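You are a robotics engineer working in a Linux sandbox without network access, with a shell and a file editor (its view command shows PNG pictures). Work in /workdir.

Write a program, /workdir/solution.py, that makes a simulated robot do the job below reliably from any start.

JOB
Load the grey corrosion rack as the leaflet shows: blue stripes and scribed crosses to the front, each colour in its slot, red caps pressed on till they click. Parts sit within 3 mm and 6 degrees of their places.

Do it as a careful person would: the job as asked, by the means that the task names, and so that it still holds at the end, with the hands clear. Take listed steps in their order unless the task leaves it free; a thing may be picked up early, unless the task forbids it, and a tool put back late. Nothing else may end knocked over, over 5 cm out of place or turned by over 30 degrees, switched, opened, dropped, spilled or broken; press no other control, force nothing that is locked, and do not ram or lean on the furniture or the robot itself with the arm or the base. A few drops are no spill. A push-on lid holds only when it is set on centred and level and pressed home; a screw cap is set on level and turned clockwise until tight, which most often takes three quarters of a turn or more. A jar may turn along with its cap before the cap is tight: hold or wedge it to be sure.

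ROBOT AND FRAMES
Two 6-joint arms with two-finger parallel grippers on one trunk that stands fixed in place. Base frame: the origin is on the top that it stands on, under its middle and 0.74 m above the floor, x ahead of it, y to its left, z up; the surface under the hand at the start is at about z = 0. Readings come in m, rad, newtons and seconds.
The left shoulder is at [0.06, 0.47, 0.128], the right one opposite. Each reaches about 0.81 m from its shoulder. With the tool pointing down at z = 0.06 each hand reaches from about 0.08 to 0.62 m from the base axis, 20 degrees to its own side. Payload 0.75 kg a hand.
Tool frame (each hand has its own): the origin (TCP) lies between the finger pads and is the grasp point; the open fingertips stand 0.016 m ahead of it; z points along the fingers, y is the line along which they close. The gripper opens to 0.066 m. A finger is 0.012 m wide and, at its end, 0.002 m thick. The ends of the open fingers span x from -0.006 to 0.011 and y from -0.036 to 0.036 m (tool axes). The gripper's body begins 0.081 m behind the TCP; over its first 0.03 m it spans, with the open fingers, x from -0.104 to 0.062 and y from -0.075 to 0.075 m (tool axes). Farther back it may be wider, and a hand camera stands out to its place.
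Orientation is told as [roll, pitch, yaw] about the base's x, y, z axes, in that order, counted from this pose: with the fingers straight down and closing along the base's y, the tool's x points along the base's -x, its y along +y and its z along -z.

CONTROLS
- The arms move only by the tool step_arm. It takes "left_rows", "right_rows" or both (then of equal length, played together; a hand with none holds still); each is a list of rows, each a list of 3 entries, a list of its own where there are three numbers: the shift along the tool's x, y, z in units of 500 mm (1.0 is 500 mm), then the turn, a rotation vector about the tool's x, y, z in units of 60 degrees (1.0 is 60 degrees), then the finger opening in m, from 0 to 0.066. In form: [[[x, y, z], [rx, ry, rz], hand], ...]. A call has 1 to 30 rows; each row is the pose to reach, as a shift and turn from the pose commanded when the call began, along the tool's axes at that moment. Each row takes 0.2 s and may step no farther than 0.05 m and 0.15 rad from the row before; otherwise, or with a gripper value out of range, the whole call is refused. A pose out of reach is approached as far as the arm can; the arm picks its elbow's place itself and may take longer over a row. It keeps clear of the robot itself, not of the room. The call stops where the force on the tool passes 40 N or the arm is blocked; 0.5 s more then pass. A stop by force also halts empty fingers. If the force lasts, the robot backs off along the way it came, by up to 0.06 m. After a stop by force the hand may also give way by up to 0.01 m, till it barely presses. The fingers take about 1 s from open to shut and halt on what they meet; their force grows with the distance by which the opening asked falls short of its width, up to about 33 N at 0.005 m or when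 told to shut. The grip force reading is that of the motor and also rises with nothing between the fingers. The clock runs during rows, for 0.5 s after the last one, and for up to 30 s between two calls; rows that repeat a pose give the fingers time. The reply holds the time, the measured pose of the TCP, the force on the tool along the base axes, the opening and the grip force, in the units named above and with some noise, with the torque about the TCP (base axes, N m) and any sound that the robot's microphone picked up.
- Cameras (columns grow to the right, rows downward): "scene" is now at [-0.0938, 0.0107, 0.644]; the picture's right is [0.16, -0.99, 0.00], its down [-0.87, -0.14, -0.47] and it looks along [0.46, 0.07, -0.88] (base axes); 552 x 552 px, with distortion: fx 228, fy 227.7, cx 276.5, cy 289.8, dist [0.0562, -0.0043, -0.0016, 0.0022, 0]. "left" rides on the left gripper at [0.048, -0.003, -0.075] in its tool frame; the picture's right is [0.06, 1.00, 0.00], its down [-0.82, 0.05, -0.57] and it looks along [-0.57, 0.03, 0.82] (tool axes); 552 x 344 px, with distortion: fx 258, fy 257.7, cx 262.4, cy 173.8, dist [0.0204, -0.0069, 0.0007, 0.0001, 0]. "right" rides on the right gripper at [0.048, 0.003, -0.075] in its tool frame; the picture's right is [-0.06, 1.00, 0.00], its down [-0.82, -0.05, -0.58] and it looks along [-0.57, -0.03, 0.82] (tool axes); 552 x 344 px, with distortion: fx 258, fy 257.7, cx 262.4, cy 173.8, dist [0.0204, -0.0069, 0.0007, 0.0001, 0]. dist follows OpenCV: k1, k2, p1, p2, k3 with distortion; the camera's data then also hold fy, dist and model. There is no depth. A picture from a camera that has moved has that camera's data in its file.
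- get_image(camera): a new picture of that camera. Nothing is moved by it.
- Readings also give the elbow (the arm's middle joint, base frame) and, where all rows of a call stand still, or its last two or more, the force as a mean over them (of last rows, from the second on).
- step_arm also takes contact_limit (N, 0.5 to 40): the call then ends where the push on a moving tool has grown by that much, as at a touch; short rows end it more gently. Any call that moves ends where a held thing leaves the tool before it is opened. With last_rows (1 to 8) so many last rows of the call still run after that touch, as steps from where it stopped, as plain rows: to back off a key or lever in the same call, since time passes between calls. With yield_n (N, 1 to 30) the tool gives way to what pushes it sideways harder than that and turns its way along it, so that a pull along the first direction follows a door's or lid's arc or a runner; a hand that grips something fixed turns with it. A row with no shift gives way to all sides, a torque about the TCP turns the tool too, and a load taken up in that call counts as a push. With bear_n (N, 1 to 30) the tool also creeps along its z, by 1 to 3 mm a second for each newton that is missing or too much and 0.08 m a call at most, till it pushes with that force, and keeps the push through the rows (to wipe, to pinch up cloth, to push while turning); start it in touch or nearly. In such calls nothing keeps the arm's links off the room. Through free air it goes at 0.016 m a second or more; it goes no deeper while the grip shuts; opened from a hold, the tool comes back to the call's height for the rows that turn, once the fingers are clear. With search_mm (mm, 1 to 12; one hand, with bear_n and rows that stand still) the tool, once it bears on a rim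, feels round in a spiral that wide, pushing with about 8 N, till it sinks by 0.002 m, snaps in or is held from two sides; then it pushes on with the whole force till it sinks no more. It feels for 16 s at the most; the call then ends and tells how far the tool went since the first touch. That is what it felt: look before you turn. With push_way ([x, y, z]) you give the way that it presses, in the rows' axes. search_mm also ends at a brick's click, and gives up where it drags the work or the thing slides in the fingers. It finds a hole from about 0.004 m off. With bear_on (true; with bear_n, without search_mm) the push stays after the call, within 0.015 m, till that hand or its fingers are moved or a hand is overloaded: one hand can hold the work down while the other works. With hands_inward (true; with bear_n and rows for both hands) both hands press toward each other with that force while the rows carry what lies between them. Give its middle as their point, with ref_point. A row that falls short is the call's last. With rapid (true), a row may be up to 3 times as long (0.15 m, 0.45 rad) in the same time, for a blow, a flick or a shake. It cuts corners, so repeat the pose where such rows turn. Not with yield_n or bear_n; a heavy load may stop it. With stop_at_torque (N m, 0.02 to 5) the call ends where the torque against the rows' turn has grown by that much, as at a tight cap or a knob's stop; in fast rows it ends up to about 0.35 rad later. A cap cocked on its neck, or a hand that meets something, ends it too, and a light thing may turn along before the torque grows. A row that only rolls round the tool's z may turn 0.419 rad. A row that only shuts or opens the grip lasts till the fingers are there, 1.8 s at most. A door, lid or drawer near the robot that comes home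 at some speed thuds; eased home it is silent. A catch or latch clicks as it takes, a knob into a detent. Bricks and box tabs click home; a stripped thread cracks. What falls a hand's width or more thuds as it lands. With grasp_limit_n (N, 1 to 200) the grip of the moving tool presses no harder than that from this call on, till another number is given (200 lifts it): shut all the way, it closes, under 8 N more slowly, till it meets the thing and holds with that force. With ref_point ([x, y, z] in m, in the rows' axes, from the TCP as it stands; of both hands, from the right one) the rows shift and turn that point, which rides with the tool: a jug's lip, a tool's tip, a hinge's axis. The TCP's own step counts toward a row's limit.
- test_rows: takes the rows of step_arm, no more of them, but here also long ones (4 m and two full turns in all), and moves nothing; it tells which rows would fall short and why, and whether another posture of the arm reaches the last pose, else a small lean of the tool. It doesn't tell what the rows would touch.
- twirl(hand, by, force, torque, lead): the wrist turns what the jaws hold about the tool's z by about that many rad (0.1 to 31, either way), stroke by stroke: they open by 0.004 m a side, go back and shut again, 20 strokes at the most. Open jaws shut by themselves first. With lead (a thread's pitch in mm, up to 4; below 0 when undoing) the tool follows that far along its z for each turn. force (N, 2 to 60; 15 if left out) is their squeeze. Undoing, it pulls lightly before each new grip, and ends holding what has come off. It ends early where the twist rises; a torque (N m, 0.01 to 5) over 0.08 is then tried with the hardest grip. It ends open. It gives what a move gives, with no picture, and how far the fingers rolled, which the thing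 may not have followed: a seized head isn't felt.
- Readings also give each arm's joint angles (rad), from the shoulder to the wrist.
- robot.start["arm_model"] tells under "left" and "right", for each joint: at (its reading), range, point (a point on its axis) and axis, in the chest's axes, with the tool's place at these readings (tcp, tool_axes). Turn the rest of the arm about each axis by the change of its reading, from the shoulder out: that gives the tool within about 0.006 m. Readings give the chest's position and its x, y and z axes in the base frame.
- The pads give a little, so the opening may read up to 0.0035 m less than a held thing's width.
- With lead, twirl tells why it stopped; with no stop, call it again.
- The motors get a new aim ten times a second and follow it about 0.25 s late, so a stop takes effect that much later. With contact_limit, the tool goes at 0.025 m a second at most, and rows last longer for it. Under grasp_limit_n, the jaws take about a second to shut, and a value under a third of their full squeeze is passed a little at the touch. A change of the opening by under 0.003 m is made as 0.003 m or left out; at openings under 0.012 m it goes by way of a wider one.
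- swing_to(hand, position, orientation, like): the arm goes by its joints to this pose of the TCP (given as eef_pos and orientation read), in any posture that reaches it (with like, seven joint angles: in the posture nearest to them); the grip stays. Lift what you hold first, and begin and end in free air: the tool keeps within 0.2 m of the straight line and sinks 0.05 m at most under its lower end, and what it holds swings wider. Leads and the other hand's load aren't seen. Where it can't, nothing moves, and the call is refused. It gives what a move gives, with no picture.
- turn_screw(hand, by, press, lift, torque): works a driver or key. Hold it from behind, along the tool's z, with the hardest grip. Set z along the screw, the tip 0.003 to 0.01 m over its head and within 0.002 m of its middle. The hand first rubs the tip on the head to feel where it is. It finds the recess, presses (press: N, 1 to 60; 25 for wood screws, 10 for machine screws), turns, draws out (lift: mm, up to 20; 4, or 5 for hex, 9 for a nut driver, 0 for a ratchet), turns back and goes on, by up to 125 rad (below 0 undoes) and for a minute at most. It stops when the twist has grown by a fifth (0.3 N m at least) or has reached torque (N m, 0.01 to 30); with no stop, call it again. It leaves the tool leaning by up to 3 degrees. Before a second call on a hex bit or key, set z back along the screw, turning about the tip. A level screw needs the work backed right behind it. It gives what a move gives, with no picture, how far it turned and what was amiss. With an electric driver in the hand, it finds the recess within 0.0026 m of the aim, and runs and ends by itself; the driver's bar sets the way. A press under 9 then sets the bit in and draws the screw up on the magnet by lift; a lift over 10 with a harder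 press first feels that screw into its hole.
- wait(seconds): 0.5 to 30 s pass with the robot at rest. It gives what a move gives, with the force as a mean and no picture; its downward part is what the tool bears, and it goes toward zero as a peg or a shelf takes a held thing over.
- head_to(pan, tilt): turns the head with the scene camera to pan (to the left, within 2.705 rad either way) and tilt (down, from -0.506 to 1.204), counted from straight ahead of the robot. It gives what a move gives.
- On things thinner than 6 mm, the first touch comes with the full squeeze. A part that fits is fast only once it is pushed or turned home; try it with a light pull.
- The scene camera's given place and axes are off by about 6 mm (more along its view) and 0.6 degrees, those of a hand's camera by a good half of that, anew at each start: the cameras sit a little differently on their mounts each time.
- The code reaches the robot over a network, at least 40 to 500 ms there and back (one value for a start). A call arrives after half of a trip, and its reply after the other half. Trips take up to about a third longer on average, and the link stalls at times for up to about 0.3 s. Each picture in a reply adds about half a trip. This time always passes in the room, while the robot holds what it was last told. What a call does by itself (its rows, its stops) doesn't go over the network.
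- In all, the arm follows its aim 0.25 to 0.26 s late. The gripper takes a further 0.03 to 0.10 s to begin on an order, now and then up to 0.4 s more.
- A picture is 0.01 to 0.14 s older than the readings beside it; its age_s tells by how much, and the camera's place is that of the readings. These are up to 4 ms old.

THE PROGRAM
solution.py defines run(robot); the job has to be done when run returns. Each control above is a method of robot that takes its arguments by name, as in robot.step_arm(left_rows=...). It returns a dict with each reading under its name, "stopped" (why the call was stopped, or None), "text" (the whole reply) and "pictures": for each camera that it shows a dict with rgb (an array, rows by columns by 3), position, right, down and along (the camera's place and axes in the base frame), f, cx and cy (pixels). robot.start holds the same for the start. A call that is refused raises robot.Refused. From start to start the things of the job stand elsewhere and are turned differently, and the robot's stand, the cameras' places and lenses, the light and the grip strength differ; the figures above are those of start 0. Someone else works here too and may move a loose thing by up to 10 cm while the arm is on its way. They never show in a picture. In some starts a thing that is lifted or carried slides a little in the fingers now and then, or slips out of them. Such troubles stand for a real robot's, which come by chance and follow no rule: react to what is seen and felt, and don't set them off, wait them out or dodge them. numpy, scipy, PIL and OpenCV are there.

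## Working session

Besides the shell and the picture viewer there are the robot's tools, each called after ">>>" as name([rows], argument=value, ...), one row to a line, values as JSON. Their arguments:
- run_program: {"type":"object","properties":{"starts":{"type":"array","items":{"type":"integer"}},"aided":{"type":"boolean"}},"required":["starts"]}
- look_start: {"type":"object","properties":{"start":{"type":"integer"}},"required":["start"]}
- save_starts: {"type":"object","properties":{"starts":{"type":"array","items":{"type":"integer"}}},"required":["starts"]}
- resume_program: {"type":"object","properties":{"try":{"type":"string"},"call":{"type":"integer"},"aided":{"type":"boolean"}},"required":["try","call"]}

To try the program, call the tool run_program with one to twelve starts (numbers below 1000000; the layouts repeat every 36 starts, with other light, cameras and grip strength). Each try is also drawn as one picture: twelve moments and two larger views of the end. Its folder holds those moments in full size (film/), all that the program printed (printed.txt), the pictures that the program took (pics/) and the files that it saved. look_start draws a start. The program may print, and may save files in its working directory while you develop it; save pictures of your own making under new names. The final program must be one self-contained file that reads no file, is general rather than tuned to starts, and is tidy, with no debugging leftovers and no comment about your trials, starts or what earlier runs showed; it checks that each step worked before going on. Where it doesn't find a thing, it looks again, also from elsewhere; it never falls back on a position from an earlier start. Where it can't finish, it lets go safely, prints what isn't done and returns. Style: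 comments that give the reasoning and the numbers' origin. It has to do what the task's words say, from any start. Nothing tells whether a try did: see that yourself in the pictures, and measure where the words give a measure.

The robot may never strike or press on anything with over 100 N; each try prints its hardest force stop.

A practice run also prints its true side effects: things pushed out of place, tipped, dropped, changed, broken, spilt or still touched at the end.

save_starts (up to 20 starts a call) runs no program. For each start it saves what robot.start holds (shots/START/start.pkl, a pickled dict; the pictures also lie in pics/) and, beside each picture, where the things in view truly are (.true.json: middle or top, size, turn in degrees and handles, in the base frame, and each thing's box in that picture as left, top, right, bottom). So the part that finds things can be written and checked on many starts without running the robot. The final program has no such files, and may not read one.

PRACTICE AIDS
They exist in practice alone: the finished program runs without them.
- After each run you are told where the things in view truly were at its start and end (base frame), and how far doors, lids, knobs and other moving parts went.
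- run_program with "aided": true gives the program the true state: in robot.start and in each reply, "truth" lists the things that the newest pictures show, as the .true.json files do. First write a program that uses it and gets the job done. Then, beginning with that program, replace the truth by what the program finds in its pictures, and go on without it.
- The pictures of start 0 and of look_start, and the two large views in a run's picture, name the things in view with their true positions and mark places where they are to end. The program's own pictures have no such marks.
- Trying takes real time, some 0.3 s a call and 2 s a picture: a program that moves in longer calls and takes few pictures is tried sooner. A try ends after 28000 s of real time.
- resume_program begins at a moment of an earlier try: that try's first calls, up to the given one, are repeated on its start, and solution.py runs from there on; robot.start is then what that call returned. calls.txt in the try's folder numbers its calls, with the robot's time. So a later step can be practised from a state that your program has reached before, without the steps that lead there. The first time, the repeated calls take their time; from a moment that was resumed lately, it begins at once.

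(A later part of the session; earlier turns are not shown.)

```bash
cd /workdir && cat src/p9*.py
```

```text
from p8_job import *


# ----------------------------------------------------------------------------------------------
# The job
# ----------------------------------------------------------------------------------------------

# The leaflet's steps 7 and 8, from the left as the robot sees it.
ROWS = {"rear": ("yellow", "green", "black", "red"), "front": ("black", "red", "yellow", "green")}
ATTEMPTS = 10           # moves and mishaps for one seat before it is given up


class Job(Fitter):
    def __init__(self, robot):
        super().__init__(robot)
        self.seats, self.attempts = {}, Counter()


    def carries(self, thing):
        return any(other.carrier is thing for other in self.things)

    def done(self, seat):
        thing = self.occupant(seat)
        return (bool(thing) and thing.colour == seat.colour and not thing.askew
                and (thing.clicked or thing.kind is not CAP))

    def steps(self):
        """The leaflet's steps with their seats, as far as these are there yet. A step begins at the
        seat farthest from the parts, so that the nearer ones can serve as relays."""
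        def kept(carrier, name, make):
            return self.seats.setdefault((carrier, name), make)

        def far_first(seats, supply):
            return sorted(seats, key=lambda seat: -np.linalg.norm(seat.pose()[:2, 3] - supply.middle[:2]))

        def on(seats, make):
            return [kept(thing, "top", make(thing)) for thing in map(self.occupant, seats) if thing]

        rack = self.rack
        rods = far_first(kept(rack, "rods", [socket(ROD, rack, xy, RACK_TOP, 48.7) for xy in ROD_SEATS]), self.tray)
        tubes = far_first(kept(rack, "tubes", [socket(TUBE, rack, xy, RACK_TOP, 50.8) for xy in TUBE_SEATS]), self.tray)
        bars = kept(rack, "bars", [socket(BAR, rack, (x, 0), RACK_TOP, 51.8) for x in (REAR_BAR_X, FRONT_BAR_X)])
        steps = {"rods": rods, "caps": on(rods, cap_seat), "tubes": tubes,
                 "funnels": on(tubes, funnel_seat), "bars": bars}
        for (row, colours), bar in zip(ROWS.items(), map(self.occupant, bars)):
            slots = kept(bar, row, [slot(bar, *place) for place in zip(SLOT_Y, colours)]) if bar else []
            steps[f"panels of the {row} row"] = far_first(slots, self.stand)
        return steps

    def all_seats(self):
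        return [seat for step in self.steps().values() for seat in step]

    # ---- deciding ----------------------------------------------------------------------------

    def spots(self, thing):
        """Free places on the rack and the table where the thing can rest, the nearest first."""
        kind, room = thing.kind, Room([t for t in self.obstacles() if t is not thing], -1.0)
        rests = kind.rests[kind is ROD:] if kind is not PANEL else []
        found = []
        for x, y in product(np.arange(0.16, 0.55, 0.04), np.arange(-0.4, 0.41, 0.04)):
            carrier, level = support(self.things, np.array([x, y, 0]))
            for rest, yaw in product(rests, range(0, 360, 45)):
                if yaw == 0 or not kind.turned or rest[2, 2] < 0.9:
                    T = at(x, y, level, yaw * DEG) @ at(*-apply(rest, kind.shape.middle)[:2]) @ rest
                    if room.gap(apply(T, kind.skin) + UP * 0.02 * bool(carrier), 0.015) > 0.014 and (
                            not carrier or support(self.things, T[:3, 3] + (T[:3, 3] - (x, y, 0)))[0] is carrier):
                        cost = np.hypot(*(self.rack.middle - (x, y, 0))[:2]) + 0.3 * np.hypot(*(thing.middle - (x, y, 0))[:2])
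                        found.append((cost + 0.1 * (rest[2, 2] < 0.9), Seat(kind, carrier, inv(carrier.T) @ T if carrier else T, 0)))
        # Mixing the order a little gives a wide choice of places and turns among the first ones.
        costs = [cost for cost, _ in found] + np.random.default_rng(0).uniform(0, 0.25, len(found))
        return [found[k][1] for k in np.argsort(costs)[:200]]

    def relays(self, thing, later=(), loose=True):
        """Places where the thing can wait for another grasp or the other hand."""
        yield from (seat for seat in (*later, *self.sources) if seat.kind is thing.kind and not self.occupant(seat))
        yield from self.spots(thing) if loose else []

    def choose(self, seat, earlier, later):
        """The next move towards filling the seat."""
        free = [t for t in self.all(seat.kind) if t.seat not in earlier and not self.carries(t)]
        if seat.kind in (CAP, FUNNEL):
            # Pulled off again, a cap or a funnel takes its rod or tube along.
            free, later = [t for t in free if t.seat not in later], []
        free = [t for t in free if t.colour in (seat.colour, "panel")]
        free = [t for t in free if t.seat is seat] or [t for t in free if not t.astray] or free
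        for thing in [self.rack] + [self.stand] * (seat.kind in (BAR, PANEL)) + free:
            if thing.doubt > 2 * MM and not isinstance(thing.carrier, Arm) and not self.inspect(thing):
                self.lose(thing)
                raise Trouble(f"the {thing} is not where it was")
        free = [t for t in free if t.colour == seat.colour]
        held = [arm.held for arm in self.arms if arm.held]
        options = [Moves(self.arms, thing, self.obstacles()) for thing in held or free if thing in free]
        best, limit = None, HARDEST
        for moves in options:
            undoing = DETOUR * (moves.thing.seat in later and self.done(moves.thing.seat))
            plan = moves.plan(seat, limit - undoing)
            if plan:
                best, limit = plan, plan.cost + undoing
        limit = limit if best else 2 * HARDEST
        for moves in options if limit > EASY else ():
            patience = 30       # how many more places are tried once one has been found to work
            for relay in self.relays(moves.thing, later, limit > AWKWARD) if moves.can_take() else ():
                first = moves.plan(relay, limit - DETOUR)
                second = first and moves.plan(seat, limit - DETOUR - first.cost, relay)
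                if second:
                    best, limit = first, first.cost + second.cost + DETOUR
                patience -= bool(best)
                if limit < EASY + DETOUR and best.seat is not seat or not patience:
                    break
        if held:
            return best or self.plan_aside(held[0], later)
        return best or self.plan_clearing(free)

    def plan_aside(self, thing, later=(), away_from=None):
        """A move that gets the thing out of the hand, or out of the way of another; or None."""
        moves, relays = Moves(self.arms, thing, self.obstacles()), list(self.relays(thing, later))
        if away_from:
            relays = [relay for relay in relays if relay.carrier is not self.rack
                      and np.linalg.norm(relay.pose()[:2, 3] - away_from.middle[:2]) > 0.11]
        plans = (moves.plan(relay, limit) for limit in (EASY, AWKWARD, HARDEST) for relay in relays)
        return next(filter(None, plans), None) if moves.can_take() else None

    def plan_clearing(self, things):
        """A move that takes away a part which keeps the hands from one of these things; or None."""
        loose = [t for t in self.things if t.kind in GRIPS and (not t.seat or t.seat in self.sources)]
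        for thing in things:
            for other in sorted(loose, key=lambda t: np.linalg.norm(t.middle - thing.middle)):
                if other is not thing and np.linalg.norm(other.middle - thing.middle) < other.shape.radius + 0.12:
                    rest = [t for t in self.obstacles() if t is not other]
                    plan = Moves(self.arms, thing, rest).can_take() and self.plan_aside(other, away_from=thing)
                    if plan:
                        return plan
        return None

    # ---- doing -------------------------------------------------------------------------------

    def advance(self, seat, earlier, later):
        thing = self.occupant(seat)
        if thing and thing.kind is CAP and not thing.askew:
            return self.press(thing)
        if thing and thing.colour != seat.colour and not any(arm.held for arm in self.arms):
            plan = self.plan_aside(thing)
        else:
            plan = self.choose(seat, earlier, later)
        if not plan:
            return self.loosen(seat)
        try:
            self.carry_out(plan)
        except Trouble:
            plan.thing.failures.append((plan.arm, plan.grasp.local, plan.seat))
            raise

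    def loosen(self, seat):
        """No hand can take any part for this seat, so push a loose one to where a hand can."""
        loose = [t for t in self.all(seat.kind) if t.colour == seat.colour and not t.seat and not t.astray]
        for thing in [] if any(arm.held for arm in self.arms) else loose:
            options = list(shoves(self.arms, thing, self.obstacles()))
            if options:
                return self.shove(thing, *min(options, key=lambda option: option[0] + 30 * np.linalg.norm(option[3]))[1:])
        raise Trouble(f"no hand can bring a {seat.kind.name} to its seat")

    def recover(self):
        """After a mishap: take stock of the hands, and find whatever has gone astray."""
        for arm in self.arms:
            if not arm.anchored:
                arm.anchor(arm.q)
            thing = arm.held
            if thing:
                arm.fingers(0.0)
                if arm.gap < 0.5 * MM:
                    self.drop(thing)
                    arm.held, arm.load = None, 0.0
        if self.lost:
            self.relocate()

    def review(self):
        """Look over the rack from both sides, in case something was knocked after it went in."""
        corners = apply(self.rack.T, np.array(list(product((-0.08, 0.08), (-0.12, 0.12), [0.09]))))
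        self.park()
        for arm in self.arms:
            self.face(arm, corners, (0.3, 0.36), 45, [yaw_of(self.rack.T) - 0.5 * SIDE[arm.hand]])
        views = self.views(self.arms)
        self.tie(views, self.rack)
        # A part that carries others is hidden by them, but is in its place if they are.
        for thing in map(self.occupant, filter(self.done, self.all_seats())):
            if not self.carries(thing):
                self.verify(thing, views)

    def load(self):
        """Work at the first seat that is not done yet, till none is left and a last look agrees."""
        mishap = bool(self.lost)
        while True:
            seats = self.all_seats()
            pending = [seat for seat in seats if not self.done(seat) and self.attempts[seat] < ATTEMPTS]
            seat = pending[0] if pending else None
            self.attempts[seat] += 1
            if self.attempts[seat] > ATTEMPTS:
                raise Trouble("the last look over the rack did not succeed")
            try:
                if mishap:
                    self.recover()
                    mishap = False
                elif seat:
                    k = seats.index(seat)
                    self.advance(seat, seats[:k], [s for s in seats[k + 1:] if s.kind is seat.kind])
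                else:
                    return self.review()
            except Trouble as trouble:
                print(f"Trying again, as {trouble}.")
                mishap = True

    def begin(self):
        """Survey the bench; if that fails, once more with the head held otherwise."""
        for tilt in (1.0, 1.1, 0.9):
            try:
                return self.survey(tilt)
            except Trouble as trouble:
                print(f"Looking again, as {trouble}.")
        raise Trouble("the bench could not be surveyed")

    def set_down(self, arm):
        """Lower the held thing, just as it hangs, onto the nearest free spot of the table."""
        thing, room = arm.held, self.room(arm)
        lowest = min(apply(thing.T, thing.shape.corners)[:, 2].min(), arm.T[2, 3] - 0.02)
        for x, y in sorted(product(np.arange(-0.3, 0.31, 0.05), repeat=2), key=np.linalg.norm):
            T = shifted(arm.T, (x, y, 1 * MM - lowest))
            for q in arm.solutions(shifted(T, UP * 0.025)):
                if on_table(T[:3, 3]) and room.free(arm, q) and route(arm, q, room):
                    self.travel(arm, q)
                    arm.line(T, 5 * MM)
                    return self.let_go(arm, Seat(thing.kind, None, thing.T, 0), Place(thing.T, 0.0))
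        raise Trouble(f"there is no free spot for the {thing}")

    def leave(self):
        """Put down whatever is still held, and take the hands away."""
        for arm in self.arms:
            for attempt in range(3):
                try:
                    if not arm.anchored:
                        arm.anchor(arm.q)
                    if arm.held:
                        plan = attempt == 0 and self.plan_aside(arm.held)
                        self.carry_out(plan) if plan else self.set_down(arm)
                    self.park(arm)
                    break
                except Trouble as trouble:
                    print(f"While leaving, {trouble}.")

    def report(self):
        if not self.things or not self.sources:
            return print("Not done: the whole job.")
        undone = [name for name, seats in self.steps().items() if len(seats) < 2 or not all(map(self.done, seats))]
        print("Not done: " + ", ".join(undone) + "." if undone else "The rack is loaded.")


def run(robot):
    job = Job(robot)
    try:
        job.begin()
        job.load()
    except Trouble as trouble:
        print(f"Giving up, as {trouble}.")
    job.leave()
    job.report()
```

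```bash
cd /workdir && cat src/p8*.py
```

```text
from p7_bench import *


# ----------------------------------------------------------------------------------------------
# Handling one part
# ----------------------------------------------------------------------------------------------

def feet(thing):
    """The points of a held thing that have to meet their place, in the tool frame."""
    half = {BAR: PEG_Y, PANEL: 25}.get(thing.kind, 0) * MM
    return apply(thing.local, [(0, half, 0), (0, -half, 0)])


def clasped(thing, tool, gap):
    """Does the thing touch the fingers' inner faces at this opening, without sticking in them?"""
    faces = np.array([(x, side * inner, z) for side in (1, -1) for z in range(-20, 17, 2)
                      for low, high, inner in [[np.interp(z, FINGER[::-1, 0], c) for c in FINGER[::-1, 1:4].T]]
                      for x in np.linspace(low, high, 6)]) * MM
    faces[:, 1] += np.repeat((1, -1), len(faces) // 2) * (gap + 0.7 * MM) / 2
    least = thing.shape.distance(apply(inv(thing.T) @ tool, faces)).reshape(2, -1).min(1)
    return abs(least.mean()) < 1.3 * MM


class Fitter(Bench):

    # ---- taking ------------------------------------------------------------------------------

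    def pick(self, plan):
        arm, thing, grasp, station = plan.arm, plan.thing, plan.grasp, plan.pick
        tool = lambda: thing.T @ station.place.local @ inv(grasp.local)
        back, planned = at(z=-APPROACH), tool()
        arm.fingers(grasp.opening)
        self.travel(arm, arm.solve(tool() @ back, station.q))
        view = self.view(arm)
        self.update(view)
        if not self.look_again(view, thing):
            self.lose(thing)
            raise Trouble(f"the {thing} is not where it was")
        if exceeds(difference(planned, tool()), 6, 15):
            raise Trouble(f"the {thing} lies otherwise than it seemed")
        arm.line(tool() @ at(z=-0.03), step=0.02, rest=False)
        if not arm.settle(tool(), [(0, 0, 0.008)], 1.0 * MM, 1.8 * MM):
            arm.line(arm.T @ back)
            self.lose(thing)
            raise Trouble(f"the fingers met something on their way to the {thing}")
        if thing.kind is PANEL and not thing.seat:
            # A panel that lies flat is only 2 mm high, so the fingertips have to rest on the top.
            arm.line(shifted(tool(), -UP * 6 * MM), 2 * MM)
        arm.fingers(0.0, grasp_limit_n=grasp.grip.force)
        if not arm.grips(grasp.grip.width * MM):
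            found = arm.gap
            arm.fingers(grasp.opening)
            arm.line(arm.T @ back)
            self.lose(thing)
            raise Trouble(f"the fingers closed to {found / MM:.0f} mm on the {thing}")
        # The pads centre the thing between them and turn it flat against them.
        local = inv(arm.T) @ thing.T @ station.place.local
        off = difference(STANDING, local @ inv(grasp.local)) * (1, 0, 1, 0, 1, 0)
        out = way_out(thing.T, station.place.depth) * (station.place.depth + SLIDE[thing.kind])
        thing.put(arm.T @ nudged(STANDING, off) @ grasp.local, arm)
        arm.held, arm.grasp, arm.load, arm.tied = thing, grasp, MASS.get(thing.kind, 0.0), STANDING
        arm.line(shifted(arm.T, out), step=0.008, rest=False)

    def look_again(self, view, thing):
        """Measure a thing just before it is taken."""
        if thing.kind is PANEL and thing.seat:
            # The panel is seen edge on from here, so what holds it tells more.
            held = self.confirm([view], self.stand if thing.carrier is self.stand else self.rack, 6 * MM)
            return self.in_seat([view], thing) > FOUND - 0.2 * bool(held)
        if thing.kind is CAP and not thing.seat:
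            recognise(view, thing, self.things, view.project(thing.middle)[0], 10 * MM)
        if not self.confirm([view], thing, 10 * MM):
            return False
        fit([view], [thing], self.things, at(*thing.middle), spread((3, 3, 0.7), (0.3, 0.3, 5)), (2, 1.5))
        return True

    def in_seat(self, views, thing):
        """Measure how a seated thing stands, within the play that its seat leaves it."""
        shift, turn = {BAR: (0.4, 0.15), PANEL: (1.0, (0.7, 2, 0.7))}.get(thing.kind, (0.4, (1, 1, 0.01)))
        home = thing.T
        return fit(views, [thing], self.things, home @ at(z=thing.seat.home.depth / 2), spread(shift, turn), expected=home)[0]

    # ---- putting -----------------------------------------------------------------------------

    def tie(self, views, base):
        """Correct the cameras on this thing, or on what carries it; returns the first one's change."""
        own = views[0].T
        while base and base.carrier:
            base = base.carrier
        if base:
            if not (self.confirm(views, base, 0) or self.confirm(views, base, 0.03)):
                self.lose(base)
                raise Trouble(f"the {base} is not where it was")
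            for view in views:
                self.align(view, base, spread(0.7, 0.15))
        return views[0].T @ inv(own)

    def stereo(self, arm, seat):
        """Pictures from the working hand and the watching one."""
        views = self.views([arm, self.other(arm)])
        return views, self.tie(views, seat.carrier)

    def measure_held(self, arm, seat, way=(), caution=0.07):
        """Find the seat and the held thing anew. The thing may have slid or swung between the pads,
        or been pushed back by one of these steps, but that has to fit better by `caution`.
        Returns whether it has."""
        views, correction = self.stereo(arm, seat)
        carrier = seat.carrier
        if carrier and carrier.kind in (ROD, TUBE) and self.in_seat(views, carrier) < FOUND - 0.2:
            if max(showing(view, carrier, self.things) for view in views) == 1:
                self.verify(carrier, views)
        thing, frame = arm.held, correction @ arm.T
        expected, pads = frame @ inv(arm.tied) @ thing.local, frame @ at(PAD_MIDDLE_X, 0, 8 * MM)
        # The hand's own camera sees much of the thing in front of the fingers.
        views[0].free = np.ones_like(views[0].free)
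        views[0].limbs += [Thing(FINGERS[side], frame @ at(y=side * (arm.gap / 2 + 1.5 * MM))) for side in FINGERS]

        def weigh(T):
            thing.T, far = T, exceeds(difference(expected, T), 6, 8)
            share = fit(views, [thing], self.things, frame, spread((3, 0.6, 3), (0.7, 4, 0.7)),
                        expected=T if far else expected)[0]
            moved = exceeds(difference(expected, thing.T), 4, 5)
            return share - caution * moved - 0.3 * (not clasped(thing, frame, arm.gap)), moved, thing.T

        down, results = frame[2, 1] * frame[:3, 1] - UP, [(FOUND - 0.1, False, expected), weigh(expected)]
        steps = [*np.outer(np.arange(0, SLIDE[thing.kind], 15 * MM), down), *way]
        for swings in ([0], [-25, 25], [-50, 50, -75, 75]):
            for swing, step in product(swings, steps):
                thing.T = pads @ pose(rot_y(swing * DEG)) @ inv(pads) @ shifted(expected, step)
                results += map(weigh, sweep(views, thing, self.things, pads))
            score, moved, thing.T = max(results, key=lambda result: result[0])
            if score > FOUND:
                break

        arm.tied = inv(arm.T) @ frame
        return moved

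    def slot_entry(self, arm, T):
        """A slot is only 2 mm longer than a panel. So the panel is canted and dips one corner in,
        well inside the slot's end, then slides till that corner bears on the end; levelled from
        there, the other corner cannot miss. T: the panel's pose with its foot in the slot's mouth.
        Returns the tool's poses on this way, if there is room for them."""
        room, local, ways = Room(self.obstacles()), arm.held.local, []
        for end in (1, -1):
            corner = at(y=end * 25 * MM)
            poses = [T @ at(0, -end * inward * MM, height * MM) @ corner @ pose(rot_x(-end * 6 * DEG))
                     @ inv(corner) @ inv(local) for inward, height in ((3, 5.5), (3, -3), (-2.5, -5.5))]
            found = [q for tool in poses[1:] for q in arm.solutions(tool, 0.05) if np.abs(q - arm.q).max() < 0.7]
            if len(found) == 2 and strain(found[1]) < np.inf:
                spare = min(room.spare(arm, q, arm.gap, 5 * MM) for q in found)
                ways += [(strain(found[1]) - spare / (2 * MM), poses)] * bool(spare > 0)
        return min(ways, key=lambda way: way[0], default=(0, []))[1]

    def insert(self, arm, seat, place):
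        """Lower the held thing into the seat. Whether it went in shows in how far it sank."""
        thing, depth = arm.held, place.depth

        def goal(height, aside=(0, 0, 0)):
            T = seat.pose(place.local)
            return shifted(T, way_out(T, depth) * height + aside) @ inv(thing.local)

        def height():
            T = seat.pose(place.local)
            return (thing.T[:3, 3] - T[:3, 3]) @ way_out(T, depth)

        planned = goal(0)
        tolerance = {FUNNEL: 1.2, CAP: 0.5}.get(thing.kind, 0.7) * MM if depth else 2 * MM
        # Aiming 9 mm into the mouth presses with about 10 N if the thing sits on the rim instead.
        probe = max(depth - 9 * MM, -2 * MM)
        entered = depth - 3.8 * MM if depth else 3 * MM
        back = way_out(seat.pose(place.local), depth)
        pushed = [back * step for step in np.arange(depth, 10 * MM, -18 * MM)]
        asides = [(0, 0), (0, 0), (0, 1), (0, -1), (1, 0), (-1, 0)]
        for attempt, aside in enumerate(np.c_[asides, np.zeros(len(asides))] * 1.3 * MM):
            self.measure_held(arm, seat, caution=0.02 if attempt % 2 else 0.07)
            if exceeds(difference(planned, goal(0)), 8, 7):
                raise Trouble(f"the {thing} has slid in the fingers")
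            middle, gap = feet(thing).mean(0), arm.gap
            entry = self.slot_entry(arm, goal(depth, aside) @ thing.local) if thing.kind is PANEL else []
            above, *dips = entry or [goal(depth + 5.5 * MM, aside)]
            if arm.settle(above, feet(thing), tolerance, 2.5 * MM):
                for T in dips + [goal(probe, aside)]:
                    arm.line(T, 3 * MM, middle)
            if height() < entered and abs(arm.gap - gap) < 1.5 * MM:
                if probe > 0:
                    arm.line(goal(0, aside), 5 * MM, middle)
                # A thing that sat on the rim may have been pushed up between the pads instead.
                if height() < max(3 * MM, 0.25 * depth) and (
                        not self.measure_held(arm, seat, pushed)
                        or not exceeds(difference(seat.pose(place.local), thing.T), 3.5, 10)):
                    return
            arm.line(shifted(arm.T, back * (depth + 10 * MM - min(height(), depth))), 5 * MM)
        raise Trouble(f"the {thing} does not go into its seat")

    def let_go(self, arm, seat, place):
        thing = arm.held
        arm.relax()
        arm.fingers(arm.grasp.opening)
        arm.held, arm.load = None, 0.0
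        if place.depth:
            thing.put(seat.pose(place.local if seat in self.sources else None), seat.carrier, seat)
        else:
            thing.put(seat.pose(place.local), seat.carrier)
        thing.doubt = 0.5 * MM if place.depth else 3 * MM
        arm.line(arm.T @ at(z=-APPROACH), rest=False)

    def watch(self, arm, points, busy, ways):
        """The other hand looks on from the side, which the working hand's camera cannot do."""
        other = self.other(arm)
        if self.face(other, points, (0.25, 0.31), 35, ways, busy, stay=1.5):
            return True
        self.park(other)
        return False

    def carry_out(self, plan):
        arm, thing, seat, place = plan.arm, plan.thing, plan.seat, plan.put.place
        T = seat.pose(place.local)
        # To be seen: the seat's mouth, and the lower half of the part as it hovers above that.
        mouth = shifted(T, way_out(T, place.depth) * place.depth)
        width, above = thing.shape.corners[:, 1].max(), SLIDE[thing.kind]
        heights = 0.008, above, above + thing.shape.middle[2]
        sights = apply(mouth, list(product((-0.01, 0.01), (-width, width), heights)))
        busy = [q for station in (plan.pick, plan.put) if station for q in ladder(arm, station.q)[::-3]]
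        across = heading(arm.true_pose(plan.put.q)[:3, 1])
        ways = [heading(T[:3, 0])] if plan.grasp.grip is GRIPS[PANEL][0] else [across, across + np.pi]
        watching = self.watch(arm, sights, busy + [plan.put.q], ways)
        if plan.pick:
            self.pick(plan)
        if place.depth:
            thing.haunts[seat] = place.local if seat in self.sources else seat.home.local
        T = seat.pose(place.local)
        hover = shifted(T, way_out(T, place.depth) * (place.depth + above)) @ inv(thing.local)
        self.travel(arm, arm.solve(hover, plan.put.q))
        if not watching:
            self.watch(arm, sights, [plan.put.q], ways)
        arm.clicked = False
        self.insert(arm, seat, place)
        released = thing.T
        self.let_go(arm, seat, place)
        released, thing.clicked = inv(thing.T) @ released, arm.clicked
        if place.depth:
            self.verify(thing, self.stereo(arm, seat)[0], released)

    def sits(self, views, thing, guesses):
        """Measure a thing in its seat, starting from each of these poses relative to its home.
        Returns the share of edges found, and whether it is askew."""
        home, results = thing.T, []
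        turn = {BAR: (1, 0.5, 1), PANEL: (3, 4, 2)}.get(thing.kind, (4, 4, 0.01))
        for guess in guesses:
            thing.T = start = home @ guess
            share = fit(views, [thing], self.things, start @ at(z=thing.seat.home.depth), spread(2.5, turn))[0]
            if thing.kind in VIVID and max(coverage(view, thing, self.things) for view in views) < 0.25:
                share = 0.0
            T, thing.T = thing.T, home
            results.append((share - 0.08 * thing.off_home(T), thing.off_home(T)))
        return max(results)

    def verify(self, thing, views, released=STANDING):
        """See that a thing is home in its seat. In doubt, look again from other sides, and make
        out from all these pictures how it lies."""
        closer, seen = self.close_views(thing), []
        while views[0]:
            share, askew = self.sits(views, thing, [STANDING, released])
            if share > FOUND + 0.05 and not askew:
                return
            views = [next(closer, None)]
            if views[0]:
                self.tie(views, thing.carrier)
                seen += views
        if seen and max(showing(view, thing, self.things) for view in seen) > 0.7:
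            seat, thing.last_seen = thing.seat, thing.middle
            thing.haunts[seat] = thing.local
            if self.make_out(seen, thing, thing.middle) < FOUND - 0.1:
                thing.put(NOWHERE)
                self.drop(thing)
            if thing.seat is not seat or thing.askew:
                raise Trouble(f"the {thing} is not home in its seat")

    # ---- pressing a cap home -----------------------------------------------------------------

    def press(self, cap):
        """Push on the cap with the shut fingertips till it clicks. The hand slants along its own
        arm's plane, since the wrist gives way sideways far more than in that plane."""
        top = lambda: apply(cap.T, (0, 0, 21 * MM))
        options = []
        for arm, tilt in product(self.arms, range(0, 60, 5)):
            R = tool_pose(top(), heading(top() - shoulder(arm.hand)), tilt * DEG)[:3, :3]
            tip = np.array([PAD_MIDDLE_X + min(tilt, 5) * MM, 0, FINGERTIP_Z])
            options += [(strain(q) + (tilt / 20) ** 2, arm, R, tip, q)
                        for q in arm.solutions(pose(R, top() + UP * 0.022 - R @ tip))]
        if not options:
            raise Trouble("no hand reaches the cap")
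        _, arm, R, tip, q = min(options, key=lambda option: option[0])
        sights = top() + np.array(list(product((-0.012, 0.012), (-0.012, 0.012), (-0.02, 0))))
        self.watch(arm, sights, ladder(arm, q)[::-3] + [q], heading(R[:, 1]) + np.array([0, np.pi]))
        self.travel(arm, q)
        self.in_seat(self.stereo(arm, cap.seat)[0], cap.carrier)
        arm.fingers(0.0, grasp_limit_n=200)
        arm.settle(pose(R, top() + UP * 4 * MM - R @ tip), [tip], 1.0 * MM, 2.5 * MM)
        arm.line(pose(R, top() - UP * 2 * MM - R @ tip), 3 * MM, tip)
        # The springs of the joints give the force: their aims lead by torque over stiffness.
        touch, spot, arm.clicked = arm.q, apply(arm.T, tip), False
        J = jacobian(arm.hand, touch)
        J[:3] += np.cross(J[3:].T, R @ tip).T
        rest, drift, last = touch - arm.lag(touch)[0], np.zeros(6), arm.aim
        for force in (10, 16, 22, 27, 32):
            aim = rest + J[:3].T @ (-force * UP) / STIFFNESS - drift
            arm.send(list(np.linspace(last, aim, 4)[1:]))
            cap.clicked = arm.clicked
            if cap.clicked:
                break
            drift += np.linalg.lstsq(J, np.r_[(apply(arm.T, tip) - spot) * (1, 1, 0), vector_of(arm.T[:3, :3] @ R.T)], rcond=None)[0]
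            last = aim
        arm.send(list(np.linspace(arm.aim, rest, 4)[1:]))
        arm.line(shifted(arm.T, UP * 0.022), rest=False)
        cap.clicked = arm.clicked
        if not cap.clicked:
            raise Trouble("the cap did not click")

    # ---- shoving a part to where it can be taken ---------------------------------------------

    def shove(self, thing, arm, q, step):
        """Lower the shut fingertips beside the thing and sweep them along this step."""
        start = arm.true_pose(q)
        arm.fingers(0.0, grasp_limit_n=200)
        self.travel(arm, arm.solve(start @ at(z=-APPROACH), q))
        arm.line(start @ at(z=-0.02), step=0.02, rest=False)
        arm.settle(start, [(0, 0, FINGERTIP_Z)], 1.5 * MM, 1.5 * MM)
        arm.line(shifted(start, step), 4 * MM)
        arm.line(shifted(arm.T, -6 * MM * unit(step)) @ at(z=-APPROACH), rest=False)
        thing.T, thing.doubt = shifted(thing.T, step - SHOVE_GAP * unit(step)), 1.5 * SCENE_DOUBT
```

```bash
cd /workdir && sed -n 1,270p src/p7*.py
```

```text
from p6_plan import *


# ----------------------------------------------------------------------------------------------
# The bench: what is known of it, and how the robot looks at it and moves over it
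# ----------------------------------------------------------------------------------------------

FOUND = 0.45            # share of a model's edge points that must lie on edges in the picture
SURE = 0.65             # score of recognise(): true finds reach 0.8 to 2, chance ones about 0.4
SCENE_DOUBT = 8 * MM    # the scene camera has 3 mm a pixel, and is corrected on the rack alone
TALLEST = 0.12          # a tube in the tray
# Expected size of the errors of an arm: joint offsets, flex, camera mount, base.
ERROR_SPREAD = np.r_[[0.03] * 6, np.array([1, 1, 2, 10, 10, 1]) * 1e-3, [3 * MM] * 3, [0.006] * 3, [1.5 * MM] * 3]



class Bench:
    def __init__(self, robot):
        self.robot = robot
        self.arms = [Arm(robot, hand) for hand in SIDE]
        self.things, self.mounts = [], Thing(MOUNTS, STANDING)
        self.lost = []          # things that are not where they were thought to be
        self.floor = TALLEST    # while some thing's place is unknown, the hands keep above this
        self.scene_error = np.zeros(6)
        self.table_colour = {}
        self.sources = []       # the seats in which the parts come

    def all(self, kind):
        return [thing for thing in self.things if thing.kind is kind]

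    def occupant(self, seat):
        return next((thing for thing in self.things if thing.seat is seat), None)

    def other(self, arm):
        return self.arms[arm is self.arms[0]]

    def resting(self):
        return [t for t in self.things if not isinstance(t.carrier, Arm)]

    def obstacles(self):
        return self.resting() + [self.mounts]

    # ---- moving ------------------------------------------------------------------------------

    def room(self, arm, *others):
        """What the arm has to keep clear of, with the other arm also in these postures."""
        other = self.other(arm)
        limbs = [part for q in (other.q, *others) for part in body(other, q)]
        return Room(self.obstacles() + limbs + [other.held] * bool(other.held), self.floor)

    def travel(self, arm, goal):
        if np.abs(goal - arm.q).max() < 0.02:
            return
        room = self.room(arm)
        corners = route(arm, goal, room)
        if corners is None:
            arm.follow(next(escapes(arm, room), [arm.q]), rest=False)
            corners = route(arm, goal, room)
        if corners is None:
            raise Trouble(f"the {arm.hand} arm has no free way")
        arm.glide(corners)

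    def park(self, *arms):
        """Out of the scene camera's view of the things, and above them all."""
        for arm in arms or sorted(self.arms, key=lambda a: -a.T[1, 3] * SIDE[a.hand]):
            self.travel(arm, arm.solutions(tool_pose((0.25, 0.55 * SIDE[arm.hand], 0.28)))[0])

    def face(self, arm, points, distances, elevation, ways=(), busy=(), stay=0.0, used=()):
        """Bring the hand's camera to where it sees the points, looking down at about that angle
        and towards one of these headings, and from none of the places `used` already. The other
        arm is going to be in the postures `busy`."""
        other = self.other(arm)
        middle, room = points.mean(0), self.room(arm, *ladder(other, other.q)[::-3], *busy)
        sight = Room([t for t in self.obstacles() if t.kind is not MOUNTS]
                     + [part for q in busy[-1:] or [None] for part in body(other, q)])
        options = [(strain(q) + 0.3 * np.abs(q - arm.q).sum(), q, eye)
                   for q, eye in viewpoints(arm, middle, distances, range(-10, 50, 12), (0, 60, -60))]
        eye = apply(arm.T, CAMERA)
        if stay and angle(middle - eye, arm.T[:3, :3] @ SIGHT) < 0.25 and np.linalg.norm(middle - eye) < 1.2 * max(distances):
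            options.append((-stay, arm.q, eye))
        ranked = []
        for cost, q, eye in options:
            cost += ((np.pi / 2 - angle(eye - middle, UP) - elevation * DEG) / 0.25) ** 2
            cost += 10 * np.linalg.norm(eye - middle)
            cost += 6 * min([1 - np.cos(heading(middle - eye) - way) for way in ways], default=0)
            cost += sum(8 * np.exp(-(angle(eye - middle, place - middle) / 0.3) ** 2) for place in used)
            ranked.append((cost, q, eye))
        best, limit, opening = None, np.inf, arm.gap if arm.held else WIDE_OPEN
        for cost, q, eye in sorted(ranked, key=lambda option: option[0]):
            if cost >= limit:
                break
            if room.spare(arm, q, opening, TRAVEL_ROOM + 5 * MM, arm.held) > TRAVEL_ROOM:
                cost += 10 * (sight.hidden(points, eye) | blind(apply(inv(arm.true_pose(q)), points))).mean()
                best, limit = (q, cost) if cost < limit else (best, limit)
        if best is not None:
            self.travel(arm, best)
            if arm.gap < opening - 4 * MM:
                arm.fingers(opening)
        return best is not None

    # ---- pictures ----------------------------------------------------------------------------

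    def view(self, arm=None):
        return self.views([arm])[0]

    def views(self, arms):
        """The joints creep on for a moment after a move, so the readings are taken anew."""
        reply = self.robot.wait(seconds=0.5)
        for arm in self.arms:
            arm.read(reply)
        return [self.picture(arm) for arm in arms]

    def picture(self, arm):
        """A picture from the arm's camera, or the scene camera, with the camera's true place."""
        name = arm.hand if arm else "scene"
        view = View(self.robot.get_image(camera=name)["pictures"][name])
        limbs = [part for other in self.arms if other is not arm for part in body(other)]
        if arm:
            # The place that comes with the picture is 1 to 2 mm off the TCP's reading in the base
            # frame, so only the camera's direction is taken from it, once.
            if arm.mount is None:
                turn = forward(arm.hand, arm.q)[:3, :3].T @ view.T[:3, :3]
                arm.mount = pose(turn, CAMERA - (0, 3 * MM * SIDE[arm.hand], 0))
            view.T = arm.camera_pose(arm.q)
            view.mask_fingers(arm.T, arm.gap, 2)
            view.limbs = limbs
        else:
            view.T = nudged(view.T, self.scene_error)
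            view.free = ~view.covered_by(limbs, 4)
        uv = np.mgrid[0:view.width:8, 0:view.height:8].reshape(2, -1).T
        x, y, _ = view.on_level(uv, 0).T
        bare = (view.sees(uv) & (0.1 < x) & (x < 0.7) & (np.abs(y) < 0.5)
                & ~view.lookup(view.covered_by(self.things + limbs, 6), uv))
        if bare.sum() > 60 or name not in self.table_colour:
            self.table_colour[name] = np.median(view.lookup(view.rgb, uv[bare] if bare.any() else uv), 0)
        view.set_colours(self.table_colour[name])
        return view

    def align(self, view, base, spread):
        """Correct the camera's place so that the base shows where it is known to be."""
        T = base.T
        fit([view], group_of(base, self.things), self.things, view.T, spread, (2, 1.5, 1.5))
        view.T = T @ inv(base.T) @ view.T
        base.T = T

    def confirm(self, views, thing, reach):
        """Find a resting thing within reach of where it is thought to be, or leave it there.
        Returns whether it was found, or None if too little of it would show."""
        group, start = group_of(thing, self.things), thing.T
        shown = [sum(len(view.edges_of(t, self.things)[0]) for t in group) for view in views]
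        view = views[np.argmax(shown)]
        if max(shown) < min(40, len(thing.shape.points) / 2):
            return None
        if reach > 3 * MM:
            swivel = np.clip(reach / thing.shape.radius, 0, 0.3)
            round_thing = thing.kind.turned and abs(start[2, 2]) > 0.9
            search(view, group, self.things, reach, [0] if round_thing else np.linspace(-swivel, swivel, 7))
        share = fit(views, group, self.things, at(*thing.middle), ON_LEVEL)[0]
        if share < FOUND or thing.kind in VIVID and coverage(view, thing, self.things) < 0.25:
            thing.T = start
            return False
        thing.doubt = 0.005 * np.linalg.norm(thing.middle - view.eye)
        return True

    # ---- calibration -------------------------------------------------------------------------

    def calibration_postures(self, arm, count):
        """Views of the rack, each chosen to tell the most that the earlier ones have not told."""
        room, options = self.room(arm), []
        for q, _ in viewpoints(arm, self.rack.middle, (0.27, 0.33), (-20, 0, 20, 40), (0, 70, -70, 130, -130)):
            if room.spare(arm, q, WIDE_OPEN, 0.04) > 0.025:
                camera = lambda e: nudged(arm.true_pose(q, e) @ at(*CAMERA), e[12:18])
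                rack = lambda e: camera(e * 0) @ inv(camera(e)) @ self.rack.T
                J = np.array([difference(self.rack.T, rack(e)) for e in np.diag(ERROR_SPREAD) * 1e-3]) * 1e3
                J /= spread(0.5, 0.15)
                options.append((q, J @ J.T))
        known, chosen = np.eye(len(ERROR_SPREAD)), []
        while options and len(chosen) < count:
            q, gain = options.pop(np.argmax([np.linalg.slogdet(known + gain)[1] for _, gain in options]))
            known += gain
            chosen.append(q)
        return sorted(chosen, key=lambda q: q[5])

    def adjust(self, sightings, start):
        """The arms' errors and the rack's place that explain all sightings of the rack best
        (Gauss-Newton in units of the expected sizes; a sighting that is far out counts less)."""
        def unpack(x):
            return (start @ at(x[0] * 0.03, x[1] * 0.03, 0, x[2] * 0.05),
                    dict(zip(self.arms, x[3:].reshape(2, -1) * ERROR_SPREAD)))

        def misses(x):
            rack, errors = unpack(x)
            return np.concatenate([
                weight @ difference(arm.camera_pose(q, errors[arm]) @ seen, rack)
                for arm, q, seen, weight in sightings])

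        x, trust = np.zeros(3 + 2 * len(ERROR_SPREAD)), 1.0
        for _ in range(4):
            miss = misses(x)
            J = np.array([misses(x + step) - miss for step in np.eye(len(x)) * 1e-4]).T / 1e-4
            step = np.linalg.solve((J.T * trust) @ J + np.eye(len(x)), -(J.T * trust) @ miss - x)
            x += step
            trust = np.repeat(1 / (1 + ((miss + J @ step).reshape(-1, 6) ** 2).mean(1) / 4), 6)
        self.rack.T, errors = unpack(x)
        for arm in self.arms:
            arm.errors = errors[arm]
            arm.read(arm.reply)
        return misses(x).reshape(-1, 6)

    def sighting(self, arm, q, view):
        """The rack's pose in the camera's frame, and the weights for it, or None."""
        rack, expected = self.rack, self.rack.T
        view.T = arm.camera_pose(q)
        for yaw in (0, 4, -4, 8, -8):
            search(view, [rack], self.things, 0.06, np.array([yaw - 1, yaw + 1]) * DEG)
            share, information = fit([view], [rack], self.things, rack.T, spread(15, 4), (12, 9, 6, 4, 3, 2, 1.5, 1.5))
            seen, rack.T = inv(view.T) @ rack.T, expected
            if share > 0.65:
                # The model of the arm is itself good to about 0.25 mm and 0.06 degrees.
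                error = np.linalg.inv(information + np.eye(6)) + np.diag(spread(0.25, 0.06) ** 2)
                return arm, q, seen, np.linalg.cholesky(np.linalg.inv(error)).T
        return None

    def calibrate(self):
        """The joints read up to 3 degrees off, but in a way that a few constants describe. These
        follow from looking at the rack in several postures."""
        start, sightings = self.rack.T, []
        for arm in self.arms:
            pending, count = [], len(sightings)
            for q in self.calibration_postures(arm, 7):
                corners = route(arm, q, self.room(arm))
                if corners:
                    arm.glide(corners)
                    arm.relax()
                    view = self.view(arm)
                    pending.append((arm.q, view))
            # Each sighting makes the others easier to find, so those that fail get a second turn.
            for _ in range(2):
                for q, view in list(pending):
                    found = self.sighting(arm, q, view)
                    if found:
                        sightings.append(found)
                        pending = [entry for entry in pending if entry[1] is not view]
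                        if len(sightings) - count in (1, 3):
                            self.adjust(sightings, start)
            if len(sightings) - count < 4:
                raise Trouble(f"the {arm.hand} camera saw too little of the rack")
            self.adjust(sightings, start)
            self.park(arm)
        self.rack.doubt = 1 * MM

    # ---- finding everything ------------------------------------------------------------------

    def add(self, kind, seat=None):
        thing = Thing(kind, STANDING)
        if seat:
            thing.put(seat.pose(), seat.carrier, seat)
            self.sources.append(seat)
        thing.doubt = SCENE_DOUBT
        self.things.append(thing)
        return thing

    def pick_out(self, view, thing):
        """Find the thing in a scene picture; if it does not show clearly, it counts as lost."""
        score, T, carrier = (discover(view, thing, self.things) or [(0, at(x=0.35), None)])[0]
        thing.put(T, carrier)
        if score < SURE:
            self.drop(thing)
        return score
```

```bash
cd /workdir && sed -n 271,520p src/p7*.py
```

```text
    def find_rack(self, view):
        self.rack = self.add(RACK)
        if self.pick_out(view, self.rack) < SURE:
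            raise Trouble("the rack is not to be seen")
        # The leaflet stands behind the rack; its middle is about 0.27 m back and 0.14 m up.
        leaflet = self.add(LEAFLET)
        recognise(view, leaflet, self.things, view.project(apply(self.rack.T, (0.27, 0, 0.14)))[0], 0.16)
        self.rack.doubt = leaflet.doubt = 0.02

    def find_parts(self, view):
        self.tray = self.add(TRAY)
        for kind, spots, rim in ((ROD, TRAY_RODS, 27.4), (TUBE, TRAY_TUBES, 24.6)):
            for xy in spots:
                self.add(kind, socket(kind, self.tray, xy, TRAY_TOP, rim))
        self.sources += [socket(FUNNEL, self.tray, xy, TRAY_TOP, 35) for xy in TRAY_FUNNELS]
        self.pick_out(view, self.tray)
        self.stand = self.add(STAND)
        for xy in product(STAND_ROWS, SLOT_Y):
            seat = self.add(PANEL, socket(PANEL, self.stand, xy, 13, 30)).seat
            seat.entries.append(seat.home._replace(local=seat.home.local @ at(yaw=np.pi)))
        self.pick_out(view, self.stand)
        for kind in (BAR, BAR, FUNNEL, FUNNEL, CAP, CAP):
            self.pick_out(view, self.add(kind))

    def survey(self, tilt):
        self.things, self.lost, self.sources, self.floor = [], [], [], TALLEST
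        self.scene_error = np.zeros(6)
        for arm in self.arms:
            arm.errors = np.zeros(len(ERROR_SPREAD))
            arm.anchor(arm.q)
        self.park()
        self.robot.head_to(pan=0.0, tilt=tilt)
        self.find_rack(self.view())
        seen = self.rack.T
        self.calibrate()
        true, self.rack.T, view = self.rack.T, seen, self.view()
        if not self.stayed(view, self.rack):
            raise Trouble("the rack was moved while the arms were measured on it")
        # Correct the scene camera by where the rack truly is (its errors: 6 mm and 0.6 degrees).
        nominal = view.T
        fit([view], [self.rack], self.things, view.T, spread(8, 0.8), (6, 4, 3, 2, 1.5, 1.5), true)
        view.T, self.rack.T = true @ inv(self.rack.T) @ view.T, true
        self.scene_error = difference(nominal, view.T)
        leaflet = self.all(LEAFLET)[0]
        if self.confirm([view], leaflet, 0.03):
            leaflet.doubt = SCENE_DOUBT
        self.find_parts(view)
        # The scene camera can put a funnel 0.1 m off, so the hands keep high till that is settled.
        for funnel in self.all(FUNNEL):
            if funnel not in self.lost and not self.inspect(funnel):
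                self.lose(funnel)
        self.floor = 0.0

    # ---- close looks -------------------------------------------------------------------------

    def update(self, view):
        """Improve the places of all things that show well in a close picture and need it."""
        for thing in self.resting():
            doubt = 0.005 * np.linalg.norm(thing.middle - view.eye)
            inside = view.sees(view.project(apply(thing.T, thing.shape.corners))).mean()
            if doubt < min(0.7 * thing.doubt, 2 * MM) and inside > 0.6 and thing.kind not in (PANEL, LEAFLET):
                self.recheck(view, thing)

    def recheck(self, view, thing):
        """Confirm a thing, and read from the picture what the scene camera could not tell."""
        reach = 2 * thing.doubt + 3 * MM
        if not thing.seat and (thing.kind is CAP or len(thing.kind.rests) > 1 and thing.doubt > SCENE_DOUBT):
            before = thing.T, thing.carrier
            if recognise(view, thing, self.things, view.project(thing.middle)[0], reach) < SURE:
                thing.put(*before)
                return False
        elif thing.seat:
            reach = 4 * MM
        if not self.confirm([view], thing, reach):
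            return False
        if thing.kind is BAR and not read_stripe(view, thing, self.things):
            thing.doubt = 3 * MM
            return False
        for panel in [t for t in group_of(thing, self.things) if t.kind is PANEL]:
            known = panel.seat and panel.colour != "panel"
            panel.doubt = thing.doubt if known or read_panel(view, panel, self.things) else 3 * MM
        return thing.doubt < 3 * MM

    def nearest_arms(self, point):
        return sorted(self.arms, key=lambda arm: np.linalg.norm(point - shoulder(arm.hand)) + 9 * bool(arm.held))

    def close_views(self, thing):
        """Close pictures of the thing from up to three sides, as many as are asked for."""
        upright, used = thing.kind is STAND or thing.kind is PANEL and thing.seat, []
        # The camera sits 0.09 m behind the fingertips, which have to stay above the floor.
        distance = max(0.17 + 0.6 * thing.shape.radius, self.floor + 0.12 - self.top(thing))
        for turn in (0, 0.7, -0.7):
            tops = apply(thing.T, thing.shape.corners)
            tops[:, 2] = tops[:, 2].max() + 2 * MM
            for arm in self.nearest_arms(thing.middle):
                way = heading(thing.T[:3, 0] if upright else thing.middle - shoulder(arm.hand)) + turn
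                if self.face(arm, tops, (distance, distance + 0.05), 48 if upright else 60, [way], used=used):
                    used.append(apply(arm.T, CAMERA))
                    yield self.view(arm)
                    break

    def spot_nearby(self, view, thing):
        """A loose thing that is not where it was thought to be may still be in the picture."""
        before, middle = (thing.T, thing.carrier), thing.middle
        for score, T, carrier in discover(view, thing, self.things):
            thing.put(T, carrier)
            if score > SURE and np.linalg.norm(thing.middle - middle) < 0.15:
                thing.doubt = SCENE_DOUBT
                return
        thing.put(*before)

    def inspect(self, thing):
        """Look at the thing closely till its place is known well."""
        subject = self.stand if thing.kind is PANEL and thing.seat and thing.carrier is self.stand else thing
        for view in self.close_views(thing):
            if self.recheck(view, subject) and thing.doubt < 3 * MM:
                self.update(view)
                return True
            if thing.kind in (CAP, FUNNEL) and not thing.seat:
                self.spot_nearby(view, thing)
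        return False

    # ---- things that were moved or dropped ---------------------------------------------------

    def lose(self, thing):
        """The thing has to be looked for; it may have been moved along with its tray or stand."""
        for suspect in [thing] + [thing.carrier] * (thing.seat in self.sources):
            if suspect not in self.lost:
                self.lost.append(suspect)

    def drop(self, thing):
        """The thing may be anywhere now."""
        if not thing.astray:
            thing.last_seen = thing.middle
        thing.put(NOWHERE)
        thing.doubt = SCENE_DOUBT
        self.lose(thing)

    def stayed(self, view, thing):
        """Does the scene picture allow that the thing is still in its place?"""
        T, doubt = thing.T, thing.doubt
        found = self.confirm([view], thing, 0)
        near = np.abs(apply(T, thing.shape.corners) - apply(thing.T, thing.shape.corners)).max() < SCENE_DOUBT
        thing.T, thing.doubt = T, doubt
        return found is None or found and near

    def top(self, thing):
        """The height of the thing with all that it carries."""
        return max([apply(thing.T, thing.shape.corners)[:, 2].max()]
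                   + [self.top(t) for t in self.things if t.carrier is thing])

    def relocate(self):
        """Look over the whole bench, then closely at each place where a lost thing may be."""
        self.floor = TALLEST
        self.park()
        view = self.view()
        for thing in self.resting():
            if not thing.seat and thing.kind is not LEAFLET and not self.stayed(view, thing):
                self.lose(thing)
        # Large things first: what stands on one has gone along with it.
        for thing in sorted(self.lost, key=lambda t: -t.shape.radius):
            self.floor = max(map(self.top, self.lost))
            thing.doubt = SCENE_DOUBT
            if thing.astray or not (self.stayed(view, thing) and self.inspect(thing)):
                self.drop(thing)
                if not self.track_down(view, thing):
                    thing.put(NOWHERE)
            self.lost.remove(thing)
        self.floor = 0.0

    def track_down(self, scene, thing):
        """Look where the thing was last and where the scene camera suggests; then let the hands'
        cameras search the bench."""
        guesses, last, tried = discover(scene, thing, self.things, 5), thing.last_seen, []
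        if thing.kind not in GRIPS:
            score = recognise(scene, thing, self.things, scene.project(last)[0], 0.12)
            return self.try_guesses(thing, guesses + [(score, thing.T, None)])

        def follow_up(guesses, spots=()):
            # A vivid part that leans on something matches none of its resting poses well.
            least = SURE * (0.4 if thing.kind in VIVID else 0.7)
            found = [(score, apply(T, thing.shape.middle)) for score, T, _ in guesses if score > least]
            found += [(SURE, spot) for spot in spots]
            for _, spot in sorted(found, key=lambda f: np.linalg.norm((f[1] - last)[:2]) - 0.15 * f[0])[:4]:
                if all(np.linalg.norm((spot - other)[:2]) > 0.035 for other in tried):
                    tried.append(spot)
                    if self.look_round(thing, spot):
                        return True
            return False

        below = np.r_[last[:2], min(last[2], 0.05)]
        if follow_up(guesses, [below]):
            return True
        # From 0.3 m, a picture shows a patch of about 0.2 m between and beyond the fingers.
        spots = [np.array([x, y, 0.03]) for x, y in product((0.18, 0.36, 0.54), np.linspace(-0.54, 0.54, 7))]
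        for spot in sorted(spots, key=lambda spot: np.linalg.norm(spot - last)):
            thing.put(NOWHERE)
            arm = self.nearest_arms(spot)[0]
            if self.face(arm, spot[None], (0.26, 0.32), 70) and follow_up(discover(self.view(arm), thing, self.things, 5)):
                return True
        return False

    def look_round(self, thing, spot):
        """Look for a part near the spot from three sides."""
        thing.put(NOWHERE)
        views = list(self.close_views(Thing(thing.kind, at(*(spot - thing.shape.middle)))))
        if not views or self.make_out(views, thing, spot) < FOUND + 0.05:
            return False
        return thing.kind is not BAR or self.inspect(thing)

    def make_out(self, views, thing, spot):
        """Give the part the pose near the spot that the pictures bear out best: in a seat into
        which it may have fallen, resting on a top, or lying anyhow. Returns how well they do."""
        thing.put(NOWHERE)
        haunts = {seat: seat.pose(local) for seat, local in thing.haunts.items() if not self.occupant(seat)}
        guesses = [(0.1, T) for T in haunts.values()]
        guesses += [(0.03, T) for view in views for _, T, _ in discover(view, thing, self.things)]
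        if thing.kind in VIVID:
            guesses += [(0.0, T) for T in locate(views, thing, self.things, spot, 0.05)]
        results = [(0.0, 0.0, NOWHERE)]
        for bonus, thing.T in guesses:
            if np.linalg.norm((thing.middle - spot)[:2]) < 0.15:
                share = borne_out(views, thing, self.things)
                results.append((share + bonus + 0.02 * thing.T[2, 2], share, thing.T))
        _, share, T = max(results, key=lambda result: result[0])
        thing.put(T, support(self.things, apply(T, thing.shape.middle))[0])
        thing.doubt = 3 * MM if thing.kind is BAR else 1.5 * MM
        # A part that stands about upright over one of these seats is in it, though maybe not home.
        for seat, home in haunts.items():
            if np.linalg.norm(thing.middle - apply(home, thing.shape.middle)) < 0.03 and T[2, 2] > 0.5:
                thing.put(home, seat.carrier, seat)
                if thing.off_home(T):
                    thing.T, thing.askew = T, True
        return share

    def try_guesses(self, thing, guesses):
        for score, T, carrier in sorted(guesses, key=lambda guess: -guess[0])[:3]:
            thing.put(T, carrier)
            thing.doubt = 1.5 * SCENE_DOUBT
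            if score > 0.7 * SURE and self.inspect(thing):
                return True
        return False
```

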